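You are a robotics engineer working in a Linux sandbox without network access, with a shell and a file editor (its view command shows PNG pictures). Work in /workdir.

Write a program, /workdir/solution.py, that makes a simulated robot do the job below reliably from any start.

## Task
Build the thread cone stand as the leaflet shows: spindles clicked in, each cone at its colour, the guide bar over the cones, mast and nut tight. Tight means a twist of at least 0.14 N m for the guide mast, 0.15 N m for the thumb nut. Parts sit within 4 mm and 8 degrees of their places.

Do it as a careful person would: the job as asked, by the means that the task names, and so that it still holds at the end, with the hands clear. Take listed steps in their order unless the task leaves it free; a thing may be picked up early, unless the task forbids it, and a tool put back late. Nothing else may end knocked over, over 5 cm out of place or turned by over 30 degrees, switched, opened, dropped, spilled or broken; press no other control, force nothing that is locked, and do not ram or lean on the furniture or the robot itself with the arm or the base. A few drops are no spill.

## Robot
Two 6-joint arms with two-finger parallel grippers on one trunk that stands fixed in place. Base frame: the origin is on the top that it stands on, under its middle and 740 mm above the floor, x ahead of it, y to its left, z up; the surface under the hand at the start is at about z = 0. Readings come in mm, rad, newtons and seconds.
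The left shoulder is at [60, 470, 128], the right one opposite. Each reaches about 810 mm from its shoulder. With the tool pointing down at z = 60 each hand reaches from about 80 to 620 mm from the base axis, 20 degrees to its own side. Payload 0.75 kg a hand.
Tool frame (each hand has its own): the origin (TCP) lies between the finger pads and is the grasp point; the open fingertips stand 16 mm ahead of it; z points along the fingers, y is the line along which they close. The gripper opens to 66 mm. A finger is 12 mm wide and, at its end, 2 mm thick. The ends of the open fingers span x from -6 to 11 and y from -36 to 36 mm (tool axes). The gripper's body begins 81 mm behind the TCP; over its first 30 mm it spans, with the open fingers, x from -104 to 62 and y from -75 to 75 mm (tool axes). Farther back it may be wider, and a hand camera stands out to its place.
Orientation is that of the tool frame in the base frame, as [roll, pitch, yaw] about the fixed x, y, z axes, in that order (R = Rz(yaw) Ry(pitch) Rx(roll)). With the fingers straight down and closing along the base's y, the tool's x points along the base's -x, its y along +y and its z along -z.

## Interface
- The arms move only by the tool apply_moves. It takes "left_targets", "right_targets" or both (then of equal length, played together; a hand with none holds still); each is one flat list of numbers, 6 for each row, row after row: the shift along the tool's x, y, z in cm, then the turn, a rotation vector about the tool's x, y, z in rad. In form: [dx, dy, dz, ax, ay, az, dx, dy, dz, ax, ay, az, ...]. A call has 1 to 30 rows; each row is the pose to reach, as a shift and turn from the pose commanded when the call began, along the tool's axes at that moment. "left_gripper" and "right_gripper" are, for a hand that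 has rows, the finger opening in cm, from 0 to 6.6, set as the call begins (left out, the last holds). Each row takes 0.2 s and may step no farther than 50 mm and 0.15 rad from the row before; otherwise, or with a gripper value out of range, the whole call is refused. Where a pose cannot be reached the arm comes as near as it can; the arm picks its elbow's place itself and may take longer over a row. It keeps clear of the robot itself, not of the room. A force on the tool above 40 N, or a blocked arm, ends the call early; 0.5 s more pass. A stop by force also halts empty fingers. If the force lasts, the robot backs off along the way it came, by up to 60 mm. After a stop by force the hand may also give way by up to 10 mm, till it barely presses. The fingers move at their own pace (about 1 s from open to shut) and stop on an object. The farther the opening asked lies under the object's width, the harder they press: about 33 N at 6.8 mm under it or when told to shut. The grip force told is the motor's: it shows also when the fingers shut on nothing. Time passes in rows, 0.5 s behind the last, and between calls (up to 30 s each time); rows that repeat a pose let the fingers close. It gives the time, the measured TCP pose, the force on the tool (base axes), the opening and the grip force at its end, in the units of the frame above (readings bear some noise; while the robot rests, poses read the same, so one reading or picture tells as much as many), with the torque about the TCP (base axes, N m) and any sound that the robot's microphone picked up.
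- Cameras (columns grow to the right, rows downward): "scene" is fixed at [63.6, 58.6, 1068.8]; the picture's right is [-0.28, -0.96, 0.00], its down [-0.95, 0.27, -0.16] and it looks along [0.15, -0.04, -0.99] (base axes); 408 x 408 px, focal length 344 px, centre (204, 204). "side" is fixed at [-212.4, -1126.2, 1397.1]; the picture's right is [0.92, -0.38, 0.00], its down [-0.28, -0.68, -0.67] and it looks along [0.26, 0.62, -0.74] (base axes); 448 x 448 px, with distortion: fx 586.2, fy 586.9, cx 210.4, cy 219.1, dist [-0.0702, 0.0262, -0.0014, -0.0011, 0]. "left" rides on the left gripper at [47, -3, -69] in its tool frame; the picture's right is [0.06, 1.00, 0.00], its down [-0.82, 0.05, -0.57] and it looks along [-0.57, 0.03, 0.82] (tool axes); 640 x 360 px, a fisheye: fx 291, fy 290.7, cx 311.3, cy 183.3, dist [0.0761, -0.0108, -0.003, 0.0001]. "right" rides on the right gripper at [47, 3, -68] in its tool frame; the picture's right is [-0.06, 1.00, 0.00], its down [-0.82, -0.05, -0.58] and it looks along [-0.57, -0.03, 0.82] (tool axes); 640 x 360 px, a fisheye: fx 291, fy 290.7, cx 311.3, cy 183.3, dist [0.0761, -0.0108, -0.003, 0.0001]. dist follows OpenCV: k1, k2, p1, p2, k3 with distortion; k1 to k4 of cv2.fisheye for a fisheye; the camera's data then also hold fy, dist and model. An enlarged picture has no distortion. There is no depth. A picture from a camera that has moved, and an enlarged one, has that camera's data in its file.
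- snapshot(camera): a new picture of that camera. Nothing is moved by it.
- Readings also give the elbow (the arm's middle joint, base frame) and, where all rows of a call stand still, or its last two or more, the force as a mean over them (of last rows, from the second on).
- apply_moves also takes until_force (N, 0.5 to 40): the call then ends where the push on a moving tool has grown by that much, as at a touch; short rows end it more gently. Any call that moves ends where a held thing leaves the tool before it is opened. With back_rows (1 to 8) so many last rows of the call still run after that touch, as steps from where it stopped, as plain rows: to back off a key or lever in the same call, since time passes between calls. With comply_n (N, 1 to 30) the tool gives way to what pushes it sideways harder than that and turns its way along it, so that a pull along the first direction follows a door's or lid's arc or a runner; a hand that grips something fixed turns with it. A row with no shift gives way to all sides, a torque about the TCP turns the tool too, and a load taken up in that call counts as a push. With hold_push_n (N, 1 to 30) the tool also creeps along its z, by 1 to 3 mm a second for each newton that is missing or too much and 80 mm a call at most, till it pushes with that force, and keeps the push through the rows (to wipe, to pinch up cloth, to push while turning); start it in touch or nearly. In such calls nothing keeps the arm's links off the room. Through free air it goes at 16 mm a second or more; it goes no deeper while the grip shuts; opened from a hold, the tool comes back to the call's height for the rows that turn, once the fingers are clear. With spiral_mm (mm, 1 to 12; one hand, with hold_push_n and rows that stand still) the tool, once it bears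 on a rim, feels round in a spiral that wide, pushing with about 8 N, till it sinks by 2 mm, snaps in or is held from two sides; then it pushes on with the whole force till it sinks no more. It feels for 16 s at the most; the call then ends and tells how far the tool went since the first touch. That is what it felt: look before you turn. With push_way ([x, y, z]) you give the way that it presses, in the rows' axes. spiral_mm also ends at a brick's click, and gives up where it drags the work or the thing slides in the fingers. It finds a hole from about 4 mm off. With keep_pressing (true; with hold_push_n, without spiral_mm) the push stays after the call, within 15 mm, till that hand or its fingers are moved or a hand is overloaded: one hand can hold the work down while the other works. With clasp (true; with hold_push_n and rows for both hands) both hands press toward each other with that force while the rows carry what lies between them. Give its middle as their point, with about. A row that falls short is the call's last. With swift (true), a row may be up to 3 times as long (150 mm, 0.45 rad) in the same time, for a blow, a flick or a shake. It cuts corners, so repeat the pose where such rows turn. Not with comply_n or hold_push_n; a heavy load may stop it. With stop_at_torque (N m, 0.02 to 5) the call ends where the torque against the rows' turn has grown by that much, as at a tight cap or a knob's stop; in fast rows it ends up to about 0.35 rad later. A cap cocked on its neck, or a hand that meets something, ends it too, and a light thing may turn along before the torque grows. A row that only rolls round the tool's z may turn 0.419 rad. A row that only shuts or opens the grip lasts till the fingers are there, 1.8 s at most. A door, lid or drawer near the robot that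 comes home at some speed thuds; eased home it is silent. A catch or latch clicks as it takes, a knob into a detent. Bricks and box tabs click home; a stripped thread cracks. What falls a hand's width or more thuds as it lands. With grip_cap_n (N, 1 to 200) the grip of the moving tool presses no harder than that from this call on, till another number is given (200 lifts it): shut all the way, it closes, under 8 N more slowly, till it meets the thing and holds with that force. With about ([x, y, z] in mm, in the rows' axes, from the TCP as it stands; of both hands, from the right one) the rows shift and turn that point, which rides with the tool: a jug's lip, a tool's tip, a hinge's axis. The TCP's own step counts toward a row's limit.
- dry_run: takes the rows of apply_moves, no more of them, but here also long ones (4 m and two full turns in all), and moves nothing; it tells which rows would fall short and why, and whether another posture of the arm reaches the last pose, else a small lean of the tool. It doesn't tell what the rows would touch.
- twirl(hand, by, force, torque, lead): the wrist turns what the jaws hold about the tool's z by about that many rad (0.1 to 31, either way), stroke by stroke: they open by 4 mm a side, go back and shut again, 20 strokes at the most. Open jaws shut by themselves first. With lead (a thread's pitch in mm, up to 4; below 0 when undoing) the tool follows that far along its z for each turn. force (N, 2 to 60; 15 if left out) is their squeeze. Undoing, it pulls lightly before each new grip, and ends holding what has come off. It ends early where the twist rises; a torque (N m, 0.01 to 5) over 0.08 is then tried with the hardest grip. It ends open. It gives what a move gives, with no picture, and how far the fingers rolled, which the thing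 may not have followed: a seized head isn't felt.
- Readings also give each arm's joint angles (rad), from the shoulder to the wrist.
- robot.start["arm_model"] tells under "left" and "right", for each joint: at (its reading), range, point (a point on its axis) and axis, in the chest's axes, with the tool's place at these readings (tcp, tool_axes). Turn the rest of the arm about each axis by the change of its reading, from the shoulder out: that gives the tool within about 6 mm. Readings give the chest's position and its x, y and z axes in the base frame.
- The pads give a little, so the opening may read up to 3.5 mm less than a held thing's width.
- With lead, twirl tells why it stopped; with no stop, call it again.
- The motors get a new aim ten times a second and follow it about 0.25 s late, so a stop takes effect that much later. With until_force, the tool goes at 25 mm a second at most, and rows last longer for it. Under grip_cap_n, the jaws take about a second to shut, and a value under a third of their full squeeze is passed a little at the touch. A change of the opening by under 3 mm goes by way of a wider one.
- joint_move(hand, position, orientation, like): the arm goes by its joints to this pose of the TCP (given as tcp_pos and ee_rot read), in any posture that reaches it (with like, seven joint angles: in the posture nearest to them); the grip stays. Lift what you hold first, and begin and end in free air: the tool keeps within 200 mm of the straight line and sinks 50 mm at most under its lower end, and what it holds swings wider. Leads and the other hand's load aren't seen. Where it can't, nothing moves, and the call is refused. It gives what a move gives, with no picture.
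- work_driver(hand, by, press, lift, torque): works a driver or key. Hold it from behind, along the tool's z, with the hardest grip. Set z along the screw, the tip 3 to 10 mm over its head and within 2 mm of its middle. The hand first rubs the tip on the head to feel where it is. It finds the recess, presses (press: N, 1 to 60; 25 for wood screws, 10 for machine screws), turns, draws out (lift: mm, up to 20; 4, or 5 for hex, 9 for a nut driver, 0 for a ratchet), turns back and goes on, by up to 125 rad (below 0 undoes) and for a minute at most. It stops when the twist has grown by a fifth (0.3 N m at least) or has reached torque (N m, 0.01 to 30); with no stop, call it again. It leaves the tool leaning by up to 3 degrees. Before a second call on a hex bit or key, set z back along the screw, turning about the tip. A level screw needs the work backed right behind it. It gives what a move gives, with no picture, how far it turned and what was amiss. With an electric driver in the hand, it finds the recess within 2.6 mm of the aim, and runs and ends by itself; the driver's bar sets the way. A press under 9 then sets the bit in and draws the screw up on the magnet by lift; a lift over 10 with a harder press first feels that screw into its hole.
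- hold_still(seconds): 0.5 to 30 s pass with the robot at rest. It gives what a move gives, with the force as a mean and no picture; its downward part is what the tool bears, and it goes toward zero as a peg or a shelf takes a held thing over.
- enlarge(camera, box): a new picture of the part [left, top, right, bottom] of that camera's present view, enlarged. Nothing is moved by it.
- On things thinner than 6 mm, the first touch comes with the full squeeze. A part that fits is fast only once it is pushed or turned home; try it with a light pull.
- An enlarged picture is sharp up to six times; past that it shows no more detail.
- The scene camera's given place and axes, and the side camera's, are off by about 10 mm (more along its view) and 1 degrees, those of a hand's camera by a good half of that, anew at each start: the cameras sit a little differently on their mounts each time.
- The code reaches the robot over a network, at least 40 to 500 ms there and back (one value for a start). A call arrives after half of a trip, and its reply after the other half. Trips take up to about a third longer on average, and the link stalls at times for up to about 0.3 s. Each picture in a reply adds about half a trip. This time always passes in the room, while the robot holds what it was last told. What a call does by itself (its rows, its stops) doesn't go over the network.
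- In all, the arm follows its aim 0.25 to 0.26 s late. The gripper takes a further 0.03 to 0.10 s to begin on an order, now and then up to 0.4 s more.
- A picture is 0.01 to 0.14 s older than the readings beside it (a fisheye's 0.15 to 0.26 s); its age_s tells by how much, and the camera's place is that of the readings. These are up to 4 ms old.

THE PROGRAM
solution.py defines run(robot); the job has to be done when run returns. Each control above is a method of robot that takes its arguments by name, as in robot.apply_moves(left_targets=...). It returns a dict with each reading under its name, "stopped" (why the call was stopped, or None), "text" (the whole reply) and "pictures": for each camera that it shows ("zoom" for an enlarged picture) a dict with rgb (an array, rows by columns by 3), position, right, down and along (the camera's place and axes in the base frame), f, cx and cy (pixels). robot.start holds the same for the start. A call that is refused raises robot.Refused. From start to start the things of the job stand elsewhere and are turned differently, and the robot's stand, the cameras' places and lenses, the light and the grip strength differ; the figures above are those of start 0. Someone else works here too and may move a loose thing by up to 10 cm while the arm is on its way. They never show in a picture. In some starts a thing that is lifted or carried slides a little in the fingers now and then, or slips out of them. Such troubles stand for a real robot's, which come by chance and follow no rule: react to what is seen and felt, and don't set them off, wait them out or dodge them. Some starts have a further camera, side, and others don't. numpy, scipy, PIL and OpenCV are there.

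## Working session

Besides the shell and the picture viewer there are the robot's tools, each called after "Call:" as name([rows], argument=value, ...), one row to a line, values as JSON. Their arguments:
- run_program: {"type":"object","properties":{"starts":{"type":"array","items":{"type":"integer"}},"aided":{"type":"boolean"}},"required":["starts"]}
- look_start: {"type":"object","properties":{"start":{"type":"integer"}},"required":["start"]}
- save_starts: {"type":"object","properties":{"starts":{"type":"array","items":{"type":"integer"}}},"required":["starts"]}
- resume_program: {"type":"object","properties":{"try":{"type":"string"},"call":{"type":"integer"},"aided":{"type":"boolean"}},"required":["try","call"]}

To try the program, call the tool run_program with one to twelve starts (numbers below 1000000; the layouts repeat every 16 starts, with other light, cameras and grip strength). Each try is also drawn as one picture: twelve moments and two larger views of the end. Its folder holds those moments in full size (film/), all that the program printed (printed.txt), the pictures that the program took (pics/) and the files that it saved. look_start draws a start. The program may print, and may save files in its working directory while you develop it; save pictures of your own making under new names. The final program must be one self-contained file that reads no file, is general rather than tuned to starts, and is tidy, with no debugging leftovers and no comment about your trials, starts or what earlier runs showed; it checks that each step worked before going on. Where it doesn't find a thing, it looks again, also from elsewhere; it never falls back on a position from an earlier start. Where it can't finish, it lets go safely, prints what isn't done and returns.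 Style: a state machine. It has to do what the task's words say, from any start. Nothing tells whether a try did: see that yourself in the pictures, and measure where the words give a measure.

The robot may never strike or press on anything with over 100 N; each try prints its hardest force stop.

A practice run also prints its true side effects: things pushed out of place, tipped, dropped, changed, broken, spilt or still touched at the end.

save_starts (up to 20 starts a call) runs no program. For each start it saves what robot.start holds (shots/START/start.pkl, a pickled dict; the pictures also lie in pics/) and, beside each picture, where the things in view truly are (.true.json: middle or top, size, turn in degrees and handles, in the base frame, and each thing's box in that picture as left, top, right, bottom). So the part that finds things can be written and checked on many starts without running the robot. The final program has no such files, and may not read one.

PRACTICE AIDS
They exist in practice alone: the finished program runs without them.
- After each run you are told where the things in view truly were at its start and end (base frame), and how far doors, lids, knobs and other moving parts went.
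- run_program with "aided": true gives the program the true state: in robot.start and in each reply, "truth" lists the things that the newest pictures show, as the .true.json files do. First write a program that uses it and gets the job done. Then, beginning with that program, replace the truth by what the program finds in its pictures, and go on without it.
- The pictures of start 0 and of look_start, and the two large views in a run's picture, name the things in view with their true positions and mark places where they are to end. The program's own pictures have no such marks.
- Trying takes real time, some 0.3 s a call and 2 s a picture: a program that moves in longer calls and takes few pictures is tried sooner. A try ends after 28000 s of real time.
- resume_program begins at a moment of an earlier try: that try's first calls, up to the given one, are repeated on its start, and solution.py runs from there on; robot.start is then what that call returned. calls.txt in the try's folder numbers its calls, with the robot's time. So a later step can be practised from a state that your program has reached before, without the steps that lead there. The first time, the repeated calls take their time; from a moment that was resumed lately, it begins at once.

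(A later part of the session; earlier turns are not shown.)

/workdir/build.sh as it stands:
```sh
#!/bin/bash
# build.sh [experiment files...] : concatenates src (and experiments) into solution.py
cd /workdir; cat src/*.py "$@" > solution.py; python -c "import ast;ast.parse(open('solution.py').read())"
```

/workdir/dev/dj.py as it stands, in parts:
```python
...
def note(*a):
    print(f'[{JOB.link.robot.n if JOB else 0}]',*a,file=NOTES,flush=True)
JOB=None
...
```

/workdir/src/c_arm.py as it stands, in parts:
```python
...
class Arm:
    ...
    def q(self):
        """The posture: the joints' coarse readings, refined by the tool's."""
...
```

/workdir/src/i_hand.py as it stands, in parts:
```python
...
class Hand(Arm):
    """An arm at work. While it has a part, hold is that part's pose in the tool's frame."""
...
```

```bash
cd /workdir; cat dev/tl.py dev/dj.py dev/ts.py dev/core.py dev/vw.py dev/y1.py dev/p1.py
```

```text
NAMES={'guide mast':'mast','steel spindle':'spindle','cone adapter':'adapter','overlocker cone':'cone','thread guide bar':'bar','thumb nut':'nut'}
def truth_layout(layout,things,az=None):
    s=np.array([t['centre'] for t in things if t['name']=='steel spindle']); bx=s[:,0].mean()+60; by=s[:,1].min()-217
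    layout.base=flat_pose(bx,by,0); layout.mat=flat_pose(bx+34.8,by-.1,0); layout.rack=flat_pose(bx-60,by+284.5,0,9); layout.rests=flat_pose(bx+135,by-10,0,10)
    layout.clutter=[post(bx+156,by+508,100,64)]
    free=list(layout.parts)
    for t in things:
        if t['name'] not in NAMES: continue
        p=[p for p in free if p.kind.name==NAMES[t['name']]][0]; free.remove(p); c=np.array(t['centre'],float); tilt=np.radians(t['tilt'])
        a=np.pi if p.kind.name=='adapter' and c[0]<bx-90 else np.pi/2 if p.kind.name=='adapter' else (az or 0)
        R=about(2,a)@about(1,tilt) if tilt else np.eye(3)
        p.T=pose(R,c-R@p.shape.middle)
    layout.list_seats(dict(zip(SEATS,THREAD_COLOURS)))
    return free


import pickle, sys, time, traceback
np.set_printoptions(linewidth=220,precision=1,suppress=True)
LOG=[]; STATE=['']; NOTES=open('notes.txt','a')
class Counter:
    def __init__(s,robot,n=0): s.__dict__.update(_r=robot,n=n,start=robot.start,Refused=robot.Refused,truth=robot.start.get('truth'))
    def __getattr__(s,name):
        f=getattr(s._r,name)
        def g(**k):
            s.n+=1; r=f(**k)
            if r.get('truth'): s.truth=r['truth']
            new={k:v for k,v in r.items() if not k.startswith(('left','right','chest')) and k not in('time_s','text','pictures','truth','stopped')}
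            if r.get('heard') or r.get('stopped'): note('  reply',name,r.get('heard'),(r.get('stopped') or '')[:75])
            return r
        return g
def note(*a):
    print(f'[{JOB.link.robot.n if JOB else 0}]',*a,file=NOTES,flush=True)
JOB=None
def _name(shape): return next((k for k,o in globals().items() if o is shape),None)
_picture=Link.picture
def picture(self,camera,box=None):
    v=_picture(self,camera,box); v.n=self.robot.n; v.file=f"{v.n:03d}_{camera if box is None else 'zoom'}.png"; v.state=STATE[0]; v.fits=[]; v.camera=camera
    v.q={h.side:h.q for h in JOB.hands}.get(camera); flush(); LOG.append(v); return v
Link.picture=picture
def flush():
    for i,v in enumerate(LOG[:-8]):
        if not isinstance(v,dict): LOG[i]=slim(v)
def slim(v):
    if isinstance(v,dict): return v
    d={k:x for k,x in v.__dict__.items() if k not in('rgb','cache')}; d['covers']=[(_name(s),T) for s,T in v.covers]; return d
_fit_shape=fit_shape
def fit_shape(shape,prior,spread,views,*a,**k):
    r=_fit_shape(shape,prior,spread,views,*a,**k); d=difference(r[0],prior)
    if hasattr(views[0],'fits'): views[0].fits.append((_name(shape),prior,spread,r[0],r[1]))
    if STATE[0] not in('survey','search'):
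        rel=inverse(JOB.layout.base)@r[0]
        note('  fit',_name(shape),'%.2f'%r[1],'moved',d[:3],np.degrees(d[3:]),'at',rel[:3,3],np.degrees(rel[:2,2]),'sd',length(r[2][:3]).round(2).tolist())
    return r
_fit_edges=Bench.fit_edges
def fit_edges(self,view,doubt,*a,**k):
    T=view.T; r=_fit_edges(self,view,doubt,*a,**k); d=difference(view.T,T); view.edges=r[2:]; view.predicted=T
    note('  look',r[2:],d[:3],np.degrees(d[3:]),'sd %.1f'%np.sqrt(np.diag(doubt)[:3].max()),'base',r[1][:2,3],'%.2f'%np.degrees(yaw_of(r[1]))); return r
Bench.fit_edges=fit_edges
TRACE=[]
def tracing(name):
    f=getattr(Arm,name)
    def g(self,*a,**k):
        r=f(self,*a,**k); p=carry(inverse(JOB.layout.base),self.held[:3,3] if self.part else self.tool[:3,3]); TRACE.append(f"{name[:2]}{p[0]:.1f},{p[1]:.1f},{p[2]:.1f}"+(f"(F{self.force[2]:.0f})" if name=='sink' else '')); return r
    setattr(Arm,name,g)
for _n in('steer','sink','glide'): tracing(_n)
_twist=Hand.twist
def twist(self):
    r=_twist(self); TRACE.append('%.2f:%.2f'%(self.q[5],r)); return r
Hand.twist=twist
def traced(cls,name):
    f=getattr(cls,name)
    def g(self,*a,**k):
        del TRACE[:-1]
        try: r=f(self,*a,**k)
        except Trouble: note(' ',name,'FAILED',*TRACE); raise
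        note(' ',name,r if r is not None else '',*TRACE,'tw %.2f'%_twist(self) if name=='stroke' else ''); return r
    setattr(cls,name,g)
for _n in('feed','lower','click','settle','stroke'): traced(Hand,_n)
_fingers=Arm.fingers
def fingers(self,opening,*a,**k):
    _fingers(self,opening,*a,**k)
    if opening==0: note('  shut',self.width,self.read('finger_force'))
Arm.fingers=fingers
def checkpoint(job,state):
    G=globals(); named={id(v):k for k,v in G.items() if (isinstance(v,type) and v.__module__==View.__module__) or (k.isupper() and k!='JOB' and type(v).__module__==View.__module__)}
    for k,v in KINDS.items():
        named[id(v)]='@kind:'+k
    class P(pickle.Pickler):
        def persistent_id(s,o):
            if o is job.link.robot: return '@robot'
            if o is job.layout.pictures: return '@pictures'
            if isinstance(o,np.ndarray) and o.ndim==3 and o.shape[0]>300 and o.dtype==np.float32: return '@none'
            if isinstance(o,dict) and 'pictures' in o and o is job.link.readings: return '@readings'
            return named.get(id(o))
    for h in job.hands: h.newest=(None,None)
    with open(f'ck_{job.link.robot.n}.pkl','wb') as f: pickle.dump((job.link.robot.n,state.__name__,{k:v for k,v in job.link.readings.items() if k!='pictures'}),f); P(f).dump(job)
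def restore(path,robot):
    with open(path,'rb') as f:
        n,state,readings=pickle.load(f); c=Counter(robot,n)
        class U(pickle.Unpickler):
            def persistent_load(s,k):
                return c if k=='@robot' else None if k=='@none' else readings if k=='@readings' else Bench().pictures if k=='@pictures' else KINDS[k[6:]] if k.startswith('@kind:') else globals()[k]
        job=U(f).load()
    return job,getattr(job,state)
def tru(name,cam='scene'):
    return [(t['centre'],t.get('tilt'),t['yaw']) for t in JOB.link.robot.snapshot(camera=cam).get('truth',[]) if name in t['name']]
RESUME=None; UNTIL=None
def run(robot):
    global JOB
    if RESUME: JOB,state=restore('/workdir/runs/'+RESUME,robot)
    else: JOB=Job(Counter(robot)); state=JOB.begin
    t0=time.time()
    def wrap(name):
        f=getattr(Job,name)
        def g(self):
            STATE[0]=name; checkpoint(self,g); t=self.transfer
            if UNTIL and UNTIL(self,name): return None
            note(name.upper(),'t=%.0f'%self.link.readings['time_s'],'real %.0f'%(time.time()-t0),f"{t.hand.side} {t.part} -> {t.seat} h={t.grasp.height} lean={np.degrees(t.grasp.lean):.0f}" if name=='pick' else '')
            try: return f(self)
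            except Trouble as e: note('TROUBLE',e); raise
        g.__name__=name; setattr(Job,name,g)
    for name in('begin','survey','search','calibrate','choose','pick','set_down','place','inspect','fasten','recover','finish','give_up','review'):
        if hasattr(Job,name): wrap(name)
    try: JOB.run(getattr(JOB,state.__name__))
    finally:
        pickle.dump([slim(v) for v in LOG],open('views.pkl','wb'))
        print('calls',JOB.link.robot.n,'real %.0f'%(time.time()-t0),'done',sum(s.done for s in JOB.layout.seats),'troubles',JOB.troubles)

def survey(self):
    layout=self.layout; things=self.link.robot.start['truth']; truth_layout(layout,things)
    cones=[p for p in layout.parts if p.kind.name=='cone']; v=self.link.picture('scene'); self.layout.search_base
    s,T=layout.search_base(v,layout.base,40,span(.04,.02)); v.T=layout.base@inverse(T)@v.T
    cols=[np.log(np.median(sample(v.rgb,v.project(carry(p.T,grid(span(8,4),span(8,4),[25,45])))),0)+10) for p in cones]
    from scipy.optimize import linear_sum_assignment
    C=length(np.array(cols)[:,None]-np.log(np.array(list(THREAD_COLOURS.values()))*.85+10)); i,j=linear_sum_assignment(C)
    for a,b in zip(i,j): cones[a].colour=list(THREAD_COLOURS)[b]
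    return self.calibrate
Job.survey=survey
import glob,pickle,sys
for _f in sorted(glob.glob('/workdir/src/*.py')): exec(compile(open(_f).read(),_f,'exec'))
np.set_printoptions(linewidth=200,precision=2,suppress=True)
def bgr(v): return np.ascontiguousarray(np.clip(v.rgb if hasattr(v,'rgb') else v,0,255).astype(np.uint8)[:,:,::-1])
def montage(ims,n,name='/workdir/tmp/a.png',size=None):
    if size: ims=[cv2.resize(i,size,interpolation=cv2.INTER_AREA if i.shape[1]>size[0] else cv2.INTER_CUBIC) for i in ims]
    H=max(i.shape[0] for i in ims);W=max(i.shape[1] for i in ims)
    ims=[cv2.copyMakeBorder(i,0,H-i.shape[0],0,W-i.shape[1],cv2.BORDER_CONSTANT) for i in ims]
    ims+=[np.zeros_like(ims[0])]*(-len(ims)%n)
    cv2.imwrite(name,np.vstack([np.hstack(ims[i:i+n]) for i in range(0,len(ims),n)]))
def dots(im,uv,col=(0,0,255),r=1):
    for u in np.reshape(uv,(-1,2)):
        if np.abs(u).max()<5000: cv2.circle(im,(int(round(u[0]*4)),int(round(u[1]*4))),r*4,col,-1,cv2.LINE_AA,2)
def load(run,name='log.pkl'):
    D=pickle.load(open(f'/workdir/runs/{run}/{name}','rb'))
    for e in D['log']:
        if 'view' in e:
            v=View.__new__(View); v.__dict__.update(e['view']); v.rgb=v.rgb.astype(np.float32); e['v']=v; v.hand=v.__dict__.get('hand'); v.covers=v.__dict__.get('covers',[])
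    return D

def overlay(v,shape,T,gain=1.2):
    im=cv2.convertScaleAbs(bgr(v),alpha=gain); s=Sighting(shape,T,v)
    if len(s.points)==0: return im
    uv=v.project(carry(T,s.points)); px,cl=s.measure(T,.4)
    for u,a,c,p in zip(uv,s.along,cl,px):
        ok=c>.3 and length(u-p)<max(1,.2*s.scale)
        cv2.line(im,tuple(((u-3*a)*16).astype(int)),tuple(((u+3*a)*16).astype(int)),(0,255,0) if ok else (0,0,255),1,cv2.LINE_AA,4)
    return im
from core import *
# vw.py run n1 n2 ... (call numbers or ranges a-b or state regex) : pictures with fits drawn
import re,os
def views(run):
    d=glob.glob(f'/workdir/runs/{run}*')[0]; out=[]
    for e in pickle.load(open(d+'/views.pkl','rb')):
        v=View.__new__(View); v.__dict__.update(e); v.cache={}; v.covers=[(globals()[s],T) for s,T in e['covers']]; out.append(v)
    import json
    files=glob.glob(d+'/pics/*.json'); J=[json.load(open(f)) for f in files]; K=np.array([[*j['position'],j['cx'],j['cy'],j['f']] for j in J]); num=np.array([int(os.path.basename(f).split('_')[0]) for f in files]); last=0
    for v in out:
        i=(length(K-np.r_[v.told[:3,3],v.centre,v.focal[0]])+1e-5*num+1e3*(num<=last)).argmin(); v.path=files[i][:-4]+'png'; last=num[i]
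    return out
def rgb(v):
    v.rgb=cv2.imread(v.path)[:,:,::-1].astype(np.float32); return v
if __name__=='__main__':
    V=views(sys.argv[1]); ims=[]; size=int(os.environ.get('S',420)); n=int(os.environ.get('N',4))
    for a in sys.argv[2:]:
        m=re.fullmatch(r'(\d+)(?:-(\d+))?(z?)',a)
        for v in V:
            if (int(m[1])<=v.n<=int(m[2] or m[1]) and (not m[3] or 'zoom' in v.file)) if m else re.search(a,v.state+' '+v.file+' '+' '.join(f[0] for f in v.fits)):
                rgb(v); im=overlay(v,globals()[v.fits[-1][0]],v.fits[-1][3]) if v.fits else cv2.convertScaleAbs(bgr(v),alpha=1.2)
                im=cv2.resize(im,(size,size*im.shape[0]//im.shape[1]),interpolation=cv2.INTER_AREA); cv2.putText(im,f"{v.n} {v.state} "+' '.join('%.2f'%f[4] for f in v.fits),(5,18),0,.55,(0,255,255),2); ims.append(im)
    montage(ims[:24],n)

from core import *
import time
exec(open('/workdir/dev/tl.py').read())
import json
class Fake:
    Refused=Exception
    def __init__(s,n): s.start=pickle.load(open(f'/workdir/shots/{n}/start.pkl','rb'))
def setq(a,q):
    a.newest=(a.link.readings,np.array(q,float))
for n in map(int,sys.argv[1:]):
    r=Fake(n); link=Link(r); hands=[Arm(link,s) for s in ('left','right')]
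    L=Layout(); L.shoulders=[h.linkage.shoulder for h in hands]; miss=truth_layout(L,json.load(open(f'/workdir/shots/{n}/pics/000_scene.true.json'))['things'],az=n)
    P=Planner(L,hands); t0=time.time(); out=[]
    for h,sg in zip(hands,(1,-1)): setq(h,[sg*.86,-.5,1.92,0,1.74,0])
    for it in range(40):
        todo=[s for s in L.seats if not s.done]
        if not todo: break
        seats=[s for s in todo if s.kind is todo[0].kind]; parts=[p for p in L.parts if p.kind is todo[0].kind and not p.seat and p.T is not None]
        try: t=P.next_transfer(seats,parts)
        except Trouble as e: out.append(f'!!{e}'); todo[0].done=True; continue
        h=t.hand; G=t.part.T@t.grip; note=''
        try:
            q=h.posture(backed(G,45)); way=Mover(h,L.blocks(),t.grasp.opening).route(q); note+=str(len(way))
        except Trouble as e: note+='!'
        goal=L.seat_pose(t.seat,t.part.kind.entry+22) if t.seat else shifted(t.goal,25*UP)
        lift=70 if t.part.kind.name=='spindle' else 30
        setq(h,h.posture(shifted(G,lift*UP))); hold=inverse(t.grip)
        m=Mover(h,L.blocks(t.part),t.grasp.width,placed(hold,t.part.shape.balls()))
        tools=goal@t.part.shape.turns@t.grip
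        drop=t.part.kind.entry+22-t.part.kind.rest if t.seat else 25
        cost=Mover(h,L.blocks(t.part),t.grasp.opening).rate(np.stack([tools,shifted(tools,-drop*UP),backed(shifted(tools,-drop*UP),45)],1)); k=cost.argmin()
        try: way=m.route(h.posture(tools[k])); note+=str(len(way))
        except Trouble as e: note+='!'
        setq(h,h.posture(backed(shifted(tools[k],-drop*UP),45)))
        out.append(f"{h.side[0].upper()}{t.part.kind.name[:2]}{'%+d'%t.seat.y if t.seat else '~'}({t.grasp.height:.0f},{np.degrees(t.grasp.lean):.0f}|{cost[k]:.0f}|{note})")
        if t.seat: t.seat.done=True; t.part.seat=t.seat; t.part.T=L.seat_pose(t.seat)
        else: t.part.T=t.goal
    print(n,L.base[:2,3],'%.0fs'%(time.time()-t0),len(miss),*out)
```

```bash
cd /workdir; ls runs/022_start4 | head -100 | tr '\n' ' '; echo; awk '/PICK.* bar/{f=1} f' runs/022_start4/notes.txt | cut -c1-420
```

```text
calls.txt ck_0.pkl ck_107.pkl ck_117.pkl ck_154.pkl ck_156.pkl ck_166.pkl ck_185.pkl ck_187.pkl ck_195.pkl ck_215.pkl ck_217.pkl ck_225.pkl ck_236.pkl ck_238.pkl ck_246.pkl ck_261.pkl ck_263.pkl ck_272.pkl ck_286.pkl ck_288.pkl ck_297.pkl ck_31.pkl ck_313.pkl ck_315.pkl ck_324.pkl ck_338.pkl ck_340.pkl ck_349.pkl ck_362.pkl ck_364.pkl ck_373.pkl ck_385.pkl ck_387.pkl ck_397.pkl ck_4.pkl ck_407.pkl ck_409.pkl ck_41.pkl ck_423.pkl ck_432.pkl ck_446.pkl ck_457.pkl ck_459.pkl ck_469.pkl ck_483.pkl ck_485.pkl ck_498.pkl ck_5.pkl ck_508.pkl ck_522.pkl ck_56.pkl ck_573.pkl ck_575.pkl ck_58.pkl ck_629.pkl film film.png notes.txt pics printed.txt solution.py views.pkl 
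[459] PICK t=930 real 762 left bar -> bar h=12.5 lean=-12
[462]   look (4, 23) [-0.2  0.3 -0.1] [ 0.  0. -0.] sd 0.5 base [319.3  59. ] -0.49
[463]   fit BAR 0.53 moved [-0.3  0.3 -0. ] [-0.2  0.   0. ] at [135.5  -7.6  19.5] [0.  0.2] sd [0.07, 0.1, 0.26]
[466]   settle  gl135.5,-3.5,36.1 st135.9,-4.9,36.2 
[467]   shut 19.2 30.2
[469]   fit BAR 0.77 moved [-0.2  0.2 -0.2] [0.3 0.1 0.1] at [134.2  -7.8  47. ] [ 0.7 -0.1] sd [0.07, 0.06, 0.13]
[469] PLACE t=954 real 778 
[471]   look (8, 88) [-0.1  0.3 -0.2] [0. 0. 0.] sd 0.5 base [319.4  59. ] -0.46
[472]   fit BAR 0.79 moved [-0.   0.1 -0.2] [ 0.1  0.  -0. ] at [-19.    7.3 213. ] [0.  0.2] sd [0.07, 0.06, 0.12]
[473]   fit MAST 0.61 moved [0. 0. 0.] [-0.5 -0.1 -0. ] at [ 0.  0. 25.] [-0.1  0.5] sd [0.0, 0.0, 0.0]
[478]   feed True gl0.0,0.8,199.9 st0.1,0.6,198.1 st-0.5,1.6,196.3 si-0.2,0.9,184.3(F0) 
[481]   lower  si-0.2,0.9,184.3(F0) gl0.3,0.7,179.2 si0.4,0.7,175.1(F1) si0.4,0.7,175.2(F3) 
[483] INSPECT t=977 real 807 
[484]   look (12, 22) [-0.1  0.2  0.1] [ 0.  0. -0.] sd 0.5 base [319.4  59.8] -0.56
[485]   fit BAR 0.44 moved [-0.7 -1.1 -1.8] [-0.1  0.  -0.1] at [ -0.3  -0.4 173.4] [ 1.1 -1.3] sd [0.06, 0.1, 0.2]
[485] CHOOSE t=977 real 810 
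[485] PICK t=977 real 812 right nut -> None h=12 lean=0
[488]   look (17, 48) [-0.2 -0.1 -0.1] [ 0.   0.1 -0.1] sd 0.6 base [319.2  59.8] -0.40
[489]   fit NUT 0.63 moved [-0.2  0.6 -0.2] [-0.   0.7  0. ] at [ 157.  -196.1    8.8] [0.7 0.1] sd [0.12, 0.11, 0.24]
[495]   settle  gl156.4,-195.0,28.3 st156.5,-195.1,25.8 st157.3,-194.7,25.9 st157.7,-195.1,25.9 st157.6,-195.5,25.4 
[496]   shut 26.7 29.6
[498]   fit NUT 0.77 moved [-0.2  0.2 -0.4] [-0.  -0.2 -0. ] at [ 157.3 -196.5   39.7] [0.4 0.2] sd [0.15, 0.12, 0.19]
[498] SET_DOWN t=1007 real 833 
[501]   look (31, 71) [0.2 0.4 0.5] [0. 0. 0.] sd 0.5 base [319.4  59.9] -0.44
[502]   fit NUT 0.76 moved [0. 0. 0.] [0.1 0.1 0. ] at [-84.9 -59.1  40.4] [-0.2 -0.1] sd [0.17, 0.1, 0.19]
[506]   lower  gl-83.5,-60.1,14.9 gl-83.4,-59.8,11.2 si-83.5,-60.0,9.2(F6) si-83.4,-59.8,9.0(F8) 
[508] CHOOSE t=1032 real 862 
[508] PICK t=1032 real 862 left nut -> nut h=12 lean=0
[515]   look (13, 53) [0.4 0.  0.5] [-0.  0.  0.] sd 0.5 base [319.5  59.3] -0.44
[516]   fit NUT 0.69 moved [ 0.2 -0.3  0.8] [-0.4  0.  -0. ] at [-83.3 -59.5   9.8] [-0.1  0.2] sd [0.11, 0.08, 0.22]
[519]   settle  gl-82.4,-59.1,28.6 st-83.2,-58.9,27.2 
[520]   shut 26.7 30.2
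[522]   fit NUT 0.72 moved [ 0.  -0.3  0.3] [-0.1 -0.3 -0. ] at [-83.2 -58.5  38.8] [-0.5  0. ] sd [0.14, 0.08, 0.16]
[522] PLACE t=1075 real 891 
[526]   look (10, 94) [-0.3 -0.1 -0.2] [-0.   0.   0.1] sd 0.5 base [319.4  59.3] -0.43
[527]   fit NUT 0.71 moved [ 0.  -0.   0.1] [ 0.1 -0.  -0. ] at [ -8.8   9.1 212.7] [ 0.2 -0.2] sd [0.08, 0.14, 0.16]
[528]   fit MAST 0.73 moved [0. 0. 0.] [-0.3 -0.2  0. ] at [ 0.  0. 25.] [-0.2  0.3] sd [0.0, 0.0, 0.0]
[539]   feed False gl0.9,1.5,197.3 st0.6,1.1,196.9 st-0.2,0.9,197.0 st-0.3,0.9,197.1 st-0.5,1.1,196.8 st-1.1,2.1,194.9 st-1.3,2.3,194.9 st-1.5,1.9,195.4 si-1.0,0.9,191.3(F3) si-0.6,0.7,189.8(F6) 
[542]   look (13, 91) [-0.1 -0.  -0.3] [0.  0.  0.1] sd 0.5 base [319.4  59.7] -0.47
[543]   fit NUT 0.71 moved [ 0.1 -0.2 -0.1] [-1.6 -0.2 -0. ] at [ -8.6   7.4 213.6] [-0.4  1.3] sd [0.08, 0.14, 0.16]
[544]   fit MAST 0.70 moved [0. 0. 0.] [-0.  -0.1 -0. ] at [ 0.  0. 25.] [-0.1  0. ] sd [0.0, 0.0, 0.0]
[549]   feed False gl-0.2,0.3,198.6 st-0.5,0.9,197.4 si-0.2,0.0,189.8(F6) si-0.3,0.1,189.8(F2) 
[552]   look (11, 93) [-0.   0.1 -0.3] [-0.  -0.   0.1] sd 0.5 base [319.4  59.8] -0.47
[553]   fit NUT 0.63 moved [-0.   0.1 -0.2] [-1.4 -0.2  0. ] at [ -8.6   8.4 213.4] [-0.6  3. ] sd [0.09, 0.17, 0.18]
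[554]   fit MAST 0.74 moved [0. 0. 0.] [-0.1 -0.1  0. ] at [ 0.  0. 25.] [-0.1  0.1] sd [0.0, 0.0, 0.0]
[560]   feed False gl2.0,0.0,197.7 st1.4,0.0,196.4 st1.1,0.4,195.8 si0.2,0.4,189.5(F3) si0.2,0.4,189.5(F6) 
[563]   look (12, 90) [-0.1  0.1 -0.5] [0.  0.  0.1] sd 0.5 base [319.4  59.8] -0.47
[564]   fit NUT 0.67 moved [-0.   0.  -0.2] [-1.6 -0.2  0. ] at [-10.2   8.2 212.9] [-0.6  4.6] sd [0.09, 0.15, 0.18]
[565]   fit MAST 0.68 moved [0. 0. 0.] [-0.1 -0.1 -0. ] at [ 0.  0. 25.] [-0.1  0.1] sd [0.0, 0.0, 0.0]
[569]   feed True gl-0.0,1.2,196.6 st-0.3,1.7,196.1 si-0.4,1.0,189.0(F4) 
[570]   lower  si-0.4,1.0,189.0(F4) si-0.4,1.0,189.0(F8) 
[571]   stroke 0.0 si-0.4,1.0,189.0(F8) tw 0.03
[573] INSPECT t=1161 real 997 
[574]   look (9, 4) [-0.2  0.   0.1] [0. 0. 0.] sd 0.5 base [319.7  59.9] -0.50
[575]   fit NUT 0.60 moved [ 0.  -0.4  2.8] [-1.8  2.2  0. ] at [ -0.1   0.3 188.7] [-0.4 -1.4] sd [0.11, 0.12, 0.22]
[575] CHOOSE t=1161 real 999 
[575] FASTEN t=1161 real 999 
[579]   look (23, 22) [-0.1 -0.  -0.4] [-0.1 -0.   0.1] sd 0.5 base [319.5  59.7] -0.48
[581]   settle  gl-0.9,0.2,202.1 
[582]   shut 26.5 29.9
[583]   stroke 0.0 gl-0.9,0.2,202.1 tw 0.06
[586]   settle  gl-0.9,0.2,202.1 st-0.3,0.1,204.5 
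[587]   shut 26.7 30.1
[588]   stroke 0.0 st-0.3,0.1,204.5 tw 0.05
[594]   settle  st-0.3,0.1,204.5 si2.3,-1.2,203.5(F2) st1.3,0.0,200.1 st0.7,-0.5,198.2 gl0.1,0.6,200.0 
[595]   shut 26.7 30.5
[596]   stroke 0.0 gl0.1,0.6,200.0 tw 0.04
[600]   settle  gl0.1,0.6,200.0 si-0.1,-0.9,201.5(F-1) st-0.1,-0.7,200.4 
[601]   shut 27.0 29.9
[602]   stroke 0.0 st-0.1,-0.7,200.4 tw 0.02
[606]   settle  st-0.1,-0.7,200.4 gl-1.1,-0.4,202.7 st-0.7,0.1,202.8 
[607]   shut 26.7 29.6
[608]   stroke 0.0 st-0.7,0.1,202.8 tw 0.03
[613]   settle  st-0.7,0.1,202.8 si0.5,0.2,205.5(F2) si0.3,0.3,204.8(F3) si0.3,0.2,204.3(F3) 
[614]   shut 26.7 29.2
[615]   reply apply_moves None stopped in row 23 (left hand): the torque grew by the amount asked; the com
[627]   stroke 0.37831570525815805 si0.3,0.2,204.3(F3) 1.70:0.10 1.75:0.22 1.80:0.17 1.85:0.17 1.90:0.24 1.95:0.34 1.99:0.37 2.04:0.37 2.09:0.41 2.14:0.39 2.19:0.35 2.24:0.38 tw 0.38
[629] CHOOSE t=1297 real 1201 
[629] FINISH t=1297 real 1201 
```

```bash
cd /workdir; awk '/PICK.* nut/{f=1} f' runs/022_start10/notes.txt | cut -c1-420; awk '/FASTEN/{f=1} /PICK.*spindle/{if(f)exit} f' runs/022_start10/notes.txt | cut -c1-320
```

```text
[498] PICK t=943 real 790 right nut -> nut h=12 lean=0
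[501]   look (2, 143) [-0.2 -0.2 -0.1] [-0.   0.1  0.1] sd 0.5 base [270.2 -90.1] -0.04
[502]   fit NUT 0.65 moved [ 0.3 -0.   0.8] [-0.6  0.6  0. ] at [  92.2 -142.9    9.8] [0.6 0.6] sd [0.08, 0.09, 0.24]
[504]   settle  gl91.7,-143.0,30.0 
[505]   shut 26.7 28.8
[507]   fit NUT 0.72 moved [ 0.3  0.2 -1.2] [0.1 0.  0. ] at [  91.  -142.4   45.4] [-0.3 -0.3] sd [0.08, 0.12, 0.19]
[507] PLACE t=965 real 810 
[511]   look (7, 4) [-0.2  0.1 -0.1] [ 0.  0. -0.] sd 0.5 base [270.3 -90.1] -0.01
[512]   fit NUT 0.72 moved [-0.1 -0.2 -0.1] [-0.   0.1  0. ] at [-11.1  -7.3 217.1] [-0.5 -0.4] sd [0.12, 0.11, 0.19]
[513]   fit MAST 0.55 moved [0. 0. 0.] [0.1 0.3 0. ] at [ 0.  0. 25.] [ 0.3 -0.1] sd [0.0, 0.0, 0.0]
[524]   feed False gl0.8,-0.9,199.6 st-0.4,-0.3,199.5 st0.5,-0.9,199.8 st0.8,-1.1,199.9 st0.7,-1.1,200.0 st0.2,-0.7,200.0 st-0.3,-0.5,200.0 st0.2,-2.6,197.7 si-0.0,-0.4,189.7(F13) si-0.1,-0.2,189.6(F14) 
[527]   look (7, 4) [ 0.  0. -0.] [ 0. -0. -0.] sd 0.5 base [270.3 -90.1] 0.04
[528]   fit NUT 0.78 moved [ 0.1  0.1 -0.3] [ 1.8 -1.5  0. ] at [ -7.1  -7.  215.4] [-1.8 -1.8] sd [0.11, 0.1, 0.19]
[529]   fit MAST 0.63 moved [0. 0. 0.] [-0.   0.2 -0. ] at [ 0.  0. 25.] [0.2 0. ] sd [0.0, 0.0, 0.0]
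[536]   feed False gl0.8,0.9,198.6 st0.3,1.1,198.6 st0.8,0.7,198.8 st0.6,-0.8,197.3 si-0.1,-0.6,189.1(F10) si0.0,-0.3,189.2(F12) 
[539]   look (7, 4) [-0.1  0.1 -0. ] [ 0.  0. -0.] sd 0.5 base [270.2 -90.1] 0.02
[540]   fit NUT 0.75 moved [ 0.1  0.2 -0.1] [ 1.4 -1.2  0. ] at [ -8.8  -9.5 214.5] [-2.9 -3.1] sd [0.11, 0.11, 0.19]
[541]   fit MAST 0.57 moved [0. 0. 0.] [ 0.1  0.2 -0. ] at [ 0.  0. 25.] [ 0.2 -0.1] sd [0.0, 0.0, 0.0]
[547]   feed False gl2.9,-0.9,198.3 st3.2,-1.2,197.5 st1.8,-1.2,197.7 si0.3,0.1,189.3(F8) si0.4,-0.0,189.2(F8) 
[550]   look (7, 2) [-0.1  0.1 -0. ] [ 0.  0. -0.] sd 0.5 base [270.3 -89.9] 0.02
[551]   fit NUT 0.78 moved [-0.1 -0.2 -0. ] [ 1.3 -1.   0. ] at [-10.1  -9.6 214. ] [-3.7 -4.1] sd [0.11, 0.11, 0.19]
[552]   fit MAST 0.55 moved [0. 0. 0.] [0.1 0.2 0. ] at [ 0.  0. 25.] [ 0.2 -0.1] sd [0.0, 0.0, 0.0]
[559]   feed False gl0.4,1.6,197.7 st0.7,1.3,197.5 st0.4,0.1,196.3 st0.5,0.1,200.3 si2.0,2.3,191.2(F5) si2.1,2.4,191.1(F9) 
[562]   look (7, 3) [-0.2 -0.  -0. ] [-0.  0. -0.] sd 0.5 base [270.2 -90.1] 0.01
[563]   fit NUT 0.78 moved [-0. -0. -0.] [-0.   0.1  0. ] at [ -8.3  -8.5 212.7] [-3.6 -4.1] sd [0.11, 0.11, 0.19]
[564]   fit MAST 0.48 moved [0. 0. 0.] [0.  0.2 0. ] at [ 0.  0. 25.] [ 0.2 -0. ] sd [0.0, 0.0, 0.0]
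[571]   feed False gl-1.7,1.2,197.8 st-1.5,0.8,197.4 st-1.3,0.6,197.4 st-1.2,0.4,197.5 si0.6,0.1,189.0(F7) si0.6,0.2,189.0(F6) 
[574]   look (6, 2) [-0.1  0.1 -0.1] [ 0.  0. -0.] sd 0.5 base [270.4 -90.1] 0.01
[575]   fit NUT 0.78 moved [-0.2 -0.2 -0. ] [ 1.5 -1.2  0. ] at [ -9.5  -9.5 212.4] [-4.7 -5.7] sd [0.12, 0.11, 0.19]
[576]   fit MAST 0.50 moved [0. 0. 0.] [0.  0.3 0. ] at [ 0.  0. 25.] [ 0.3 -0. ] sd [0.0, 0.0, 0.0]
[586]   feed False gl-0.1,-2.0,199.0 st-0.2,-2.1,199.2 st-0.2,-2.2,199.2 st-0.6,-1.6,199.3 st-0.5,-1.1,198.2 st-1.4,-1.5,196.9 st-0.6,-2.2,197.0 si0.2,-0.6,189.3(F0) si0.2,-0.6,189.3(F10) 
[589]   look (7, 2) [-0.1  0.1 -0.1] [ 0.  0. -0.] sd 0.5 base [270.4 -90.1] 0.01
[590]   fit NUT 0.83 moved [ 0.1  0.2 -0.2] [ 1.  -0.9 -0. ] at [ -7.8  -9.8 213.3] [-5.6 -7. ] sd [0.11, 0.11, 0.19]
[591]   fit MAST 0.51 moved [0. 0. 0.] [ 0.   0.3 -0. ] at [ 0.  0. 25.] [ 0.3 -0. ] sd [0.0, 0.0, 0.0]
[599]   feed True gl2.2,-0.9,198.6 st1.7,-0.6,198.5 st1.3,-1.5,197.4 st1.2,-1.8,197.2 st1.0,-2.1,196.6 si-0.3,-0.8,189.1(F9) si-0.2,-0.8,189.0(F10) 
[600]   lower  si-0.2,-0.8,189.0(F10) si-0.1,-0.9,189.1(F5) 
[601]   stroke 0.0 si-0.1,-0.9,189.1(F5) tw 0.03
[603] INSPECT t=1097 real 985 
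[604]   look (8, 6) [-0.2 -0.1 -0. ] [-0.  0. -0.] sd 0.5 base [270.3 -89.9] -0.05
[605]   fit NUT 0.67 moved [1.1 1.1 2.5] [-0.7 -5.4  0. ] at [  0.7  -0.1 188.1] [-0.2  0.1] sd [0.09, 0.13, 0.22]
[605] CHOOSE t=1097 real 987 
[605] FASTEN t=1097 real 987 
[609]   look (7, 1) [-0.1  0.1  0. ] [ 0.  0. -0.] sd 0.5 base [270.4 -89.9] 0.02
[614]   settle  gl0.3,-1.3,201.3 st0.1,-1.6,201.1 st0.2,-1.3,201.5 st0.2,-0.7,201.8 
[615]   shut 26.4 29.3
[616]   stroke 0.0 st0.2,-0.7,201.8 tw 0.04
[618]   settle  st0.2,-0.7,201.8 
[619]   shut 26.2 29.3
[620]   stroke 0.0 st0.2,-0.7,201.8 tw 0.02
[622]   settle  st0.2,-0.7,201.8 
[623]   shut 26.6 28.9
[624]   stroke 0.0 st0.2,-0.7,201.8 tw 0.05
[630]   settle  st0.2,-0.7,201.8 st0.4,1.5,199.6 st0.2,1.2,198.6 gl-0.6,-0.9,201.3 st-0.6,-1.1,202.1 
[631]   shut 26.2 29.3
[632]   stroke 0.0 st-0.6,-1.1,202.1 tw 0.05
[637]   settle  st-0.6,-1.1,202.1 si0.3,0.7,203.6(F1) st0.3,0.7,203.4 st0.2,0.5,201.9 
[638]   shut 26.4 28.7
[639]   stroke 0.0 st0.2,0.5,201.9 tw 0.00
[641]   settle  st0.2,0.5,201.9 
[642]   shut 26.6 28.7
[643]   reply apply_moves None stopped in row 21 (right hand): the torque grew by the amount asked; the co
[655]   stroke 0.28887782978395654 st0.2,0.5,201.9 1.32:0.11 1.37:0.11 1.42:0.18 1.46:0.23 1.51:0.23 1.56:0.24 1.61:0.28 1.66:0.34 1.71:0.33 1.75:0.32 1.81:0.24 1.87:0.22 tw 0.22
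[657] CHOOSE t=1222 real 1174 
[657] FINISH t=1222 real 1174 
[61] FASTEN t=134 real 90 
[66]   look (25, 136) [-0.2 -0.   0.2] [ 0.1  0.1 -0.1] sd 0.8 base [270.  -90.1] -0.01
[72]   settle  gl-0.0,1.4,174.2 st0.1,1.3,172.6 st0.1,1.2,172.4 st-0.5,-0.2,170.4 gl1.6,-0.5,172.9 
[73]   shut 23.2 29.0
[74]   stroke 0.0 gl1.6,-0.5,172.9 tw 0.05
[78]   settle  gl1.6,-0.5,172.9 st1.7,-0.5,172.3 st0.5,-0.0,172.0 
[79]   shut 23.2 28.9
[80]   stroke 0.0 st0.5,-0.0,172.0 tw 0.07
[83]   settle  st0.5,-0.0,172.0 gl0.3,0.7,173.7 
[84]   shut 23.2 29.3
[85]   stroke 0.0 gl0.3,0.7,173.7 tw 0.06
[91]   settle  gl0.3,0.7,173.7 si0.9,0.9,175.1(F1) st-0.2,-1.0,171.7 st-0.6,-0.0,170.8 gl1.4,-0.6,172.5 
[92]   shut 23.2 28.6
[93]   stroke 0.0 gl1.4,-0.6,172.5 tw 0.04
[99]   settle  gl1.4,-0.6,172.5 st1.3,0.4,171.4 gl-1.4,-0.3,174.7 st-0.3,-0.6,175.3 st-0.2,-0.3,176.0 
[100]   shut 23.2 28.9
[101]   reply apply_moves None stopped in row 15 (right hand): the torque grew by the amount asked; the co
[113]   stroke 0.24685536278125983 st-0.2,-0.3,176.0 -0.03:0.21 0.02:0.24 0.07:0.25 0.12:0.31 0.17:0.27 0.21:0.29 0.26:0.27 0.32:0.23 0.37:0.19 0.42:0.21 0.47:0.23 0.52:0.35 tw 0.35
[115] CHOOSE t=256 real 189 
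```

```bash
cd /workdir; cat runs/022_start4/printed.txt | tail -30; ls runs/022_start4/film; sed -n '569,640p' runs/022_start4/calls.txt | cut -c1-150
```

```text
calls 632 real 1207 done 15 troubles 0
00_0s.png
01_38s.png
02_99s.png
03_147s.png
04_209s.png
05_291s.png
06_460s.png
07_633s.png
08_786s.png
09_931s.png
10_1157s.png
11_1310s.png
569 1147.0 s apply_moves
570 1148.7 s apply_moves
571 1157.2 s apply_moves
572 1159.0 s apply_moves
573 1161.1 s apply_moves
574 1161.4 s snapshot
575 1162.0 s enlarge
576 1169.5 s apply_moves
577 1176.3 s apply_moves
578 1179.3 s apply_moves
579 1179.7 s snapshot
580 1181.6 s apply_moves
581 1183.3 s apply_moves
582 1185.1 s apply_moves
583 1191.6 s apply_moves
584 1193.5 s apply_moves
585 1197.5 s apply_moves
586 1198.5 s apply_moves
587 1200.4 s apply_moves
588 1207.5 s apply_moves
589 1209.1 s apply_moves
590 1213.3 s apply_moves
591 1215.1 s apply_moves
592 1216.2 s apply_moves
593 1217.3 s apply_moves
594 1218.5 s apply_moves
595 1220.4 s apply_moves
596 1226.6 s apply_moves
597 1228.5 s apply_moves
598 1232.6 s apply_moves
599 1234.2 s apply_moves
600 1235.2 s apply_moves
601 1237.3 s apply_moves
602 1244.3 s apply_moves
603 1246.0 s apply_moves
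604 1250.0 s apply_moves
605 1251.5 s apply_moves
606 1252.5 s apply_moves
607 1254.4 s apply_moves
608 1260.6 s apply_moves
609 1262.2 s apply_moves
610 1266.3 s apply_moves
611 1267.9 s apply_moves
612 1269.5 s apply_moves
613 1271.0 s apply_moves
614 1272.8 s apply_moves
615 1278.2 s apply_moves
616 1279.4 s apply_moves
617 1280.7 s apply_moves
618 1281.9 s apply_moves
619 1283.1 s apply_moves
620 1284.3 s apply_moves
621 1285.6 s apply_moves
622 1286.8 s apply_moves
623 1288.1 s apply_moves
624 1289.3 s apply_moves
625 1290.6 s apply_moves
626 1291.8 s apply_moves
627 1293.0 s apply_moves
628 1294.7 s apply_moves
629 1296.7 s apply_moves
630 1297.7 s joint_move
631 1304.8 s apply_moves
632 1309.6 s apply_moves
```

View /workdir/runs/022_start4/film.png

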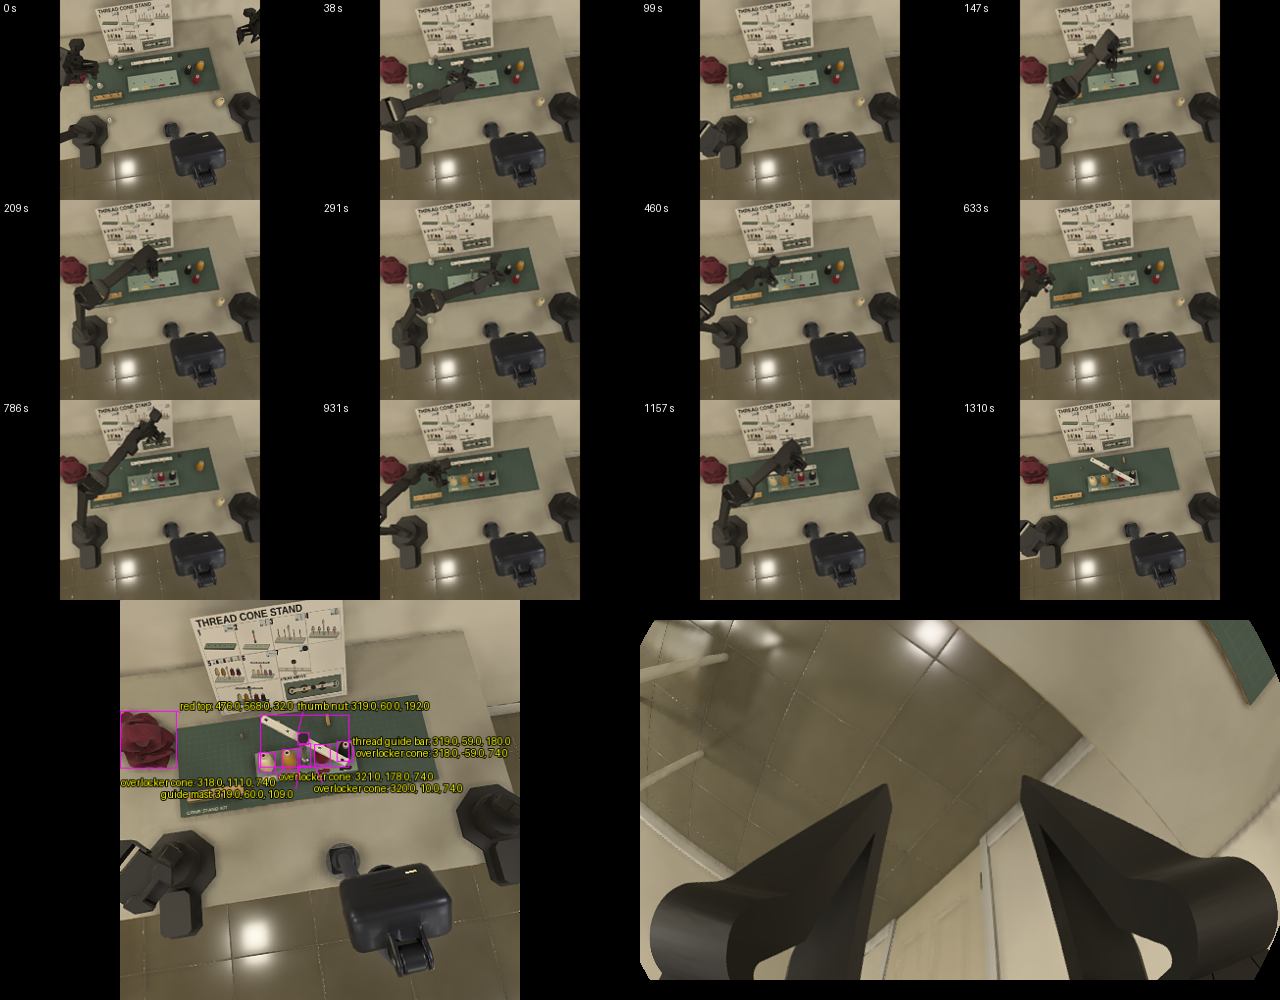

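```bash
cd /workdir; cat > dev/y2.py <<'EOF'

RESUME='022_start4/ck_575.pkl'
def yaws():
    t=JOB.link.robot.snapshot(camera='side' if 0 else 'scene').get('truth',[])
    t+=JOB.link.robot.snapshot(camera='left').get('truth',[])
    d={x['name'].split()[-1]:x for x in t}
    return ' '.join(f"{k}:{d[k]['yaw']}/{d[k]['centre'][2]}" for k in('bar','nut','mast') if k in d)
_tw=Hand.twist
def twist(self):
    r=_tw(self); note('   tw %.2f %.2f'%(self.q[5],r),yaws()); return r
Hand.twist=twist
_st=Hand.stroke
def stroke(self):
    note('   before',yaws()); r=_st(self); note('   after',yaws()); return r
Hand.stroke=stroke
EOF
./build.sh dev/tl.py dev/dj.py dev/ts.py dev/y2.py
```

```text
(no output)
```

Call:
resume_program(try="022_start4", call=575, aided=true)

```text
start 4: the program ran to its end; ended at 1340 s after 112 calls; force stops 0; side effects: none; picture: runs/023_start4/film.png
truly, at the start (base frame, mm): cone adapter middle [491.0, 309.0, 26.0], turned -25.0 degrees; cone adapter middle [343.0, 454.0, 26.0], turned 137.0 degrees; cone adapter middle [340.0, 389.0, 26.0], turned 25.0 degrees; cone adapter middle [115.0, 344.0, 17.0], turned -176.0 degrees; overlocker cone middle [123.0, -311.0, 41.0], turned -87.0 degrees; overlocker cone middle [365.0, -244.0, 50.0], turned -22.0 degrees; overlocker cone middle [282.0, -202.0, 50.0], turned 35.0 degrees; overlocker cone middle [350.0, -165.0, 50.0], turned -90.0 degrees; thread guide bar middle [455.0, 50.0, 24.0], turned -90.0 degrees; steel spindle middle [260.0, 412.0, 53.0], turned -90.0 degrees; steel spindle middle [260.0, 367.0, 53.0], turned -90.0 degrees; steel spindle middle [260.0, 322.0, 53.0], turned -90.0 degrees; steel spindle middle [260.0, 277.0, 53.0], turned -90.0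 degrees; guide mast middle [440.0, 250.0, 93.0], turned -90.0 degrees; thumb nut middle [475.0, -138.0, 17.0], turned -176.0 degrees; cone stand base middle [320.0, 60.0, 23.0], turned -90.0 degrees
truly, at the end (base frame, mm): cone adapter middle [318.0, -59.0, 42.0], turned -77.0 degrees; cone adapter middle [321.0, 177.0, 42.0], turned 67.0 degrees; cone adapter middle [319.0, 110.0, 42.0], turned 134.0 degrees; cone adapter middle [319.0, 9.0, 42.0], turned 93.0 degrees; overlocker cone middle [321.0, 178.0, 74.0], turned 3.0 degrees; overlocker cone middle [319.0, 110.0, 74.0], turned -61.0 degrees; overlocker cone middle [320.0, 9.0, 74.0], turned 54.0 degrees; overlocker cone middle [318.0, -59.0, 74.0], turned 39.0 degrees; thread guide bar middle [319.0, 60.0, 180.0], turned 60.0 degrees; steel spindle middle [319.0, -58.0, 53.0], turned 20.0 degrees; steel spindle middle [319.0, 10.0, 53.0], turned 69.0 degrees; steel spindle middle [321.0, 178.0, 53.0], turned -100.0 degrees; steel spindle middle [320.0, 110.0, 53.0], turned 129.0 degrees; guide mast middle [320.0, 60.0, 109.0], turned -120.0 degrees; thumb nut middle [320.0, 60.0, 192.0], turned -149.0 degrees; red top middle [476.0, 568.0, 32.0], its own corners (two of the hem, then the upper outer ends) [[480.0, 489.0, 1.0], [472.0, 561.0, 1.0], [574.0, 617.0, 1.0], [399.0, 513.0, 1.0]], the middle of its top edge [498.0, 652.0, 5.0], 21% lying open
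calls 687 real 273 done 15 troubles 0
```

```bash
cd /workdir; cut -c1-260 runs/023_start4/notes.txt
```

```text
[575] FASTEN t=1161 real 0 
[579]   look (20, 15) [-0.1  0.3 -0.4] [-0.  0.  0.] sd 0.5 base [319.6  59.9] -0.53
[585]   settle  gl-0.1,0.9,202.3 st-0.0,1.0,202.8 st0.0,0.9,203.5 st0.0,0.1,205.6 si-0.3,-0.5,205.4(F1) 
[586]   shut 26.5 30.6
[588]    before bar:-90.0/180.0 nut:-79.0/197.0 mast:-120.0/109.0
[589]   stroke 0.0 si-0.3,-0.5,205.4(F1) tw 0.07
[591]    after bar:-90.0/180.0 nut:-32.0/196.0 mast:-120.0/109.0
[597]   settle  si-0.3,-0.5,205.4(F1) st0.4,-1.4,200.5 st0.1,-1.0,199.6 st0.2,-0.9,199.3 gl-1.0,-0.4,200.9 
[598]   shut 26.7 29.8
[600]    before bar:-90.0/180.0 nut:-31.0/196.0 mast:-120.0/109.0
[601]   stroke 0.0 gl-1.0,-0.4,200.9 tw 0.02
[603]    after bar:-90.0/180.0 nut:10.0/195.0 mast:-120.0/109.0
[609]   settle  gl-1.0,-0.4,200.9 st-1.5,0.8,202.4 st-0.9,1.1,202.6 st-0.7,1.1,203.3 st-0.1,-0.3,207.4 
[610]   shut 27.0 29.6
[612]    before bar:-90.0/180.0 nut:10.0/195.0 mast:-120.0/109.0
[613]   stroke 0.0 st-0.1,-0.3,207.4 tw 0.04
[615]    after bar:-90.0/180.0 nut:50.0/195.0 mast:-120.0/109.0
[621]   settle  st-0.1,-0.3,207.4 si0.1,-1.7,203.1(F-0) st-0.0,-1.3,201.8 st0.1,-1.2,201.5 st0.1,-1.2,201.4 
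[622]   shut 27.0 30.2
[624]    before bar:-90.0/180.0 nut:50.0/195.0 mast:-120.0/109.0
[625]   stroke 0.0 st0.1,-1.2,201.4 tw 0.04
[627]    after bar:-90.0/180.0 nut:90.0/194.0 mast:-120.0/109.0
[630]   settle  st0.1,-1.2,201.4 gl-0.3,-0.0,202.4 
[631]   shut 26.7 29.5
[633]    before bar:61.0/180.0 nut:90.0/194.0 mast:-120.0/109.0
[634]   stroke 0.0 gl-0.3,-0.0,202.4 tw 0.03
[636]    after bar:61.0/180.0 nut:129.0/193.0 mast:-120.0/109.0
[640]   settle  gl-0.3,-0.0,202.4 st0.1,0.3,204.7 si0.0,-0.2,204.1(F-4) 
[641]   shut 26.5 30.1
[643]    before bar:61.0/180.0 nut:129.0/193.0 mast:-120.0/109.0
[644]   reply apply_moves None stopped in row 23 (left hand): the torque grew by the amount asked; the com
[647]    tw 1.71 0.16 bar:61.0/180.0 nut:-129.0/192.0 mast:-120.0/109.0
[650]    tw 1.76 0.18 bar:61.0/180.0 nut:-132.0/192.0 mast:-120.0/109.0
[653]    tw 1.81 0.20 bar:61.0/180.0 nut:-135.0/192.0 mast:-120.0/109.0
[656]    tw 1.86 0.26 bar:61.0/180.0 nut:-137.0/192.0 mast:-120.0/109.0
[659]    tw 1.90 0.30 bar:61.0/180.0 nut:-140.0/192.0 mast:-120.0/109.0
[662]    tw 1.95 0.31 bar:61.0/180.0 nut:-142.0/192.0 mast:-120.0/109.0
[665]    tw 2.00 0.38 bar:61.0/180.0 nut:-144.0/192.0 mast:-120.0/109.0
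[668]    tw 2.05 0.36 bar:61.0/180.0 nut:-145.0/192.0 mast:-120.0/109.0
[671]    tw 2.09 0.41 bar:60.0/180.0 nut:-147.0/192.0 mast:-120.0/109.0
[674]    tw 2.14 0.41 bar:60.0/180.0 nut:-148.0/192.0 mast:-120.0/109.0
[677]    tw 2.19 0.38 bar:60.0/180.0 nut:-148.0/192.0 mast:-120.0/109.0
[680]    tw 2.25 0.20 bar:60.0/180.0 nut:-149.0/192.0 mast:-120.0/109.0
[680]   stroke 0.35645417505927085 si0.0,-0.2,204.1(F-4) 1.71:0.16 1.76:0.18 1.81:0.20 1.86:0.26 1.90:0.30 1.95:0.31 2.00:0.38 2.05:0.36 2.09:0.41 2.14:0.41 2.19:0.38 2.25:0.20 tw 0.20
[682]    after bar:60.0/180.0 nut:-149.0/192.0 mast:-120.0/109.0
[684] CHOOSE t=1327 real 268 
[684] FINISH t=1327 real 268 
```

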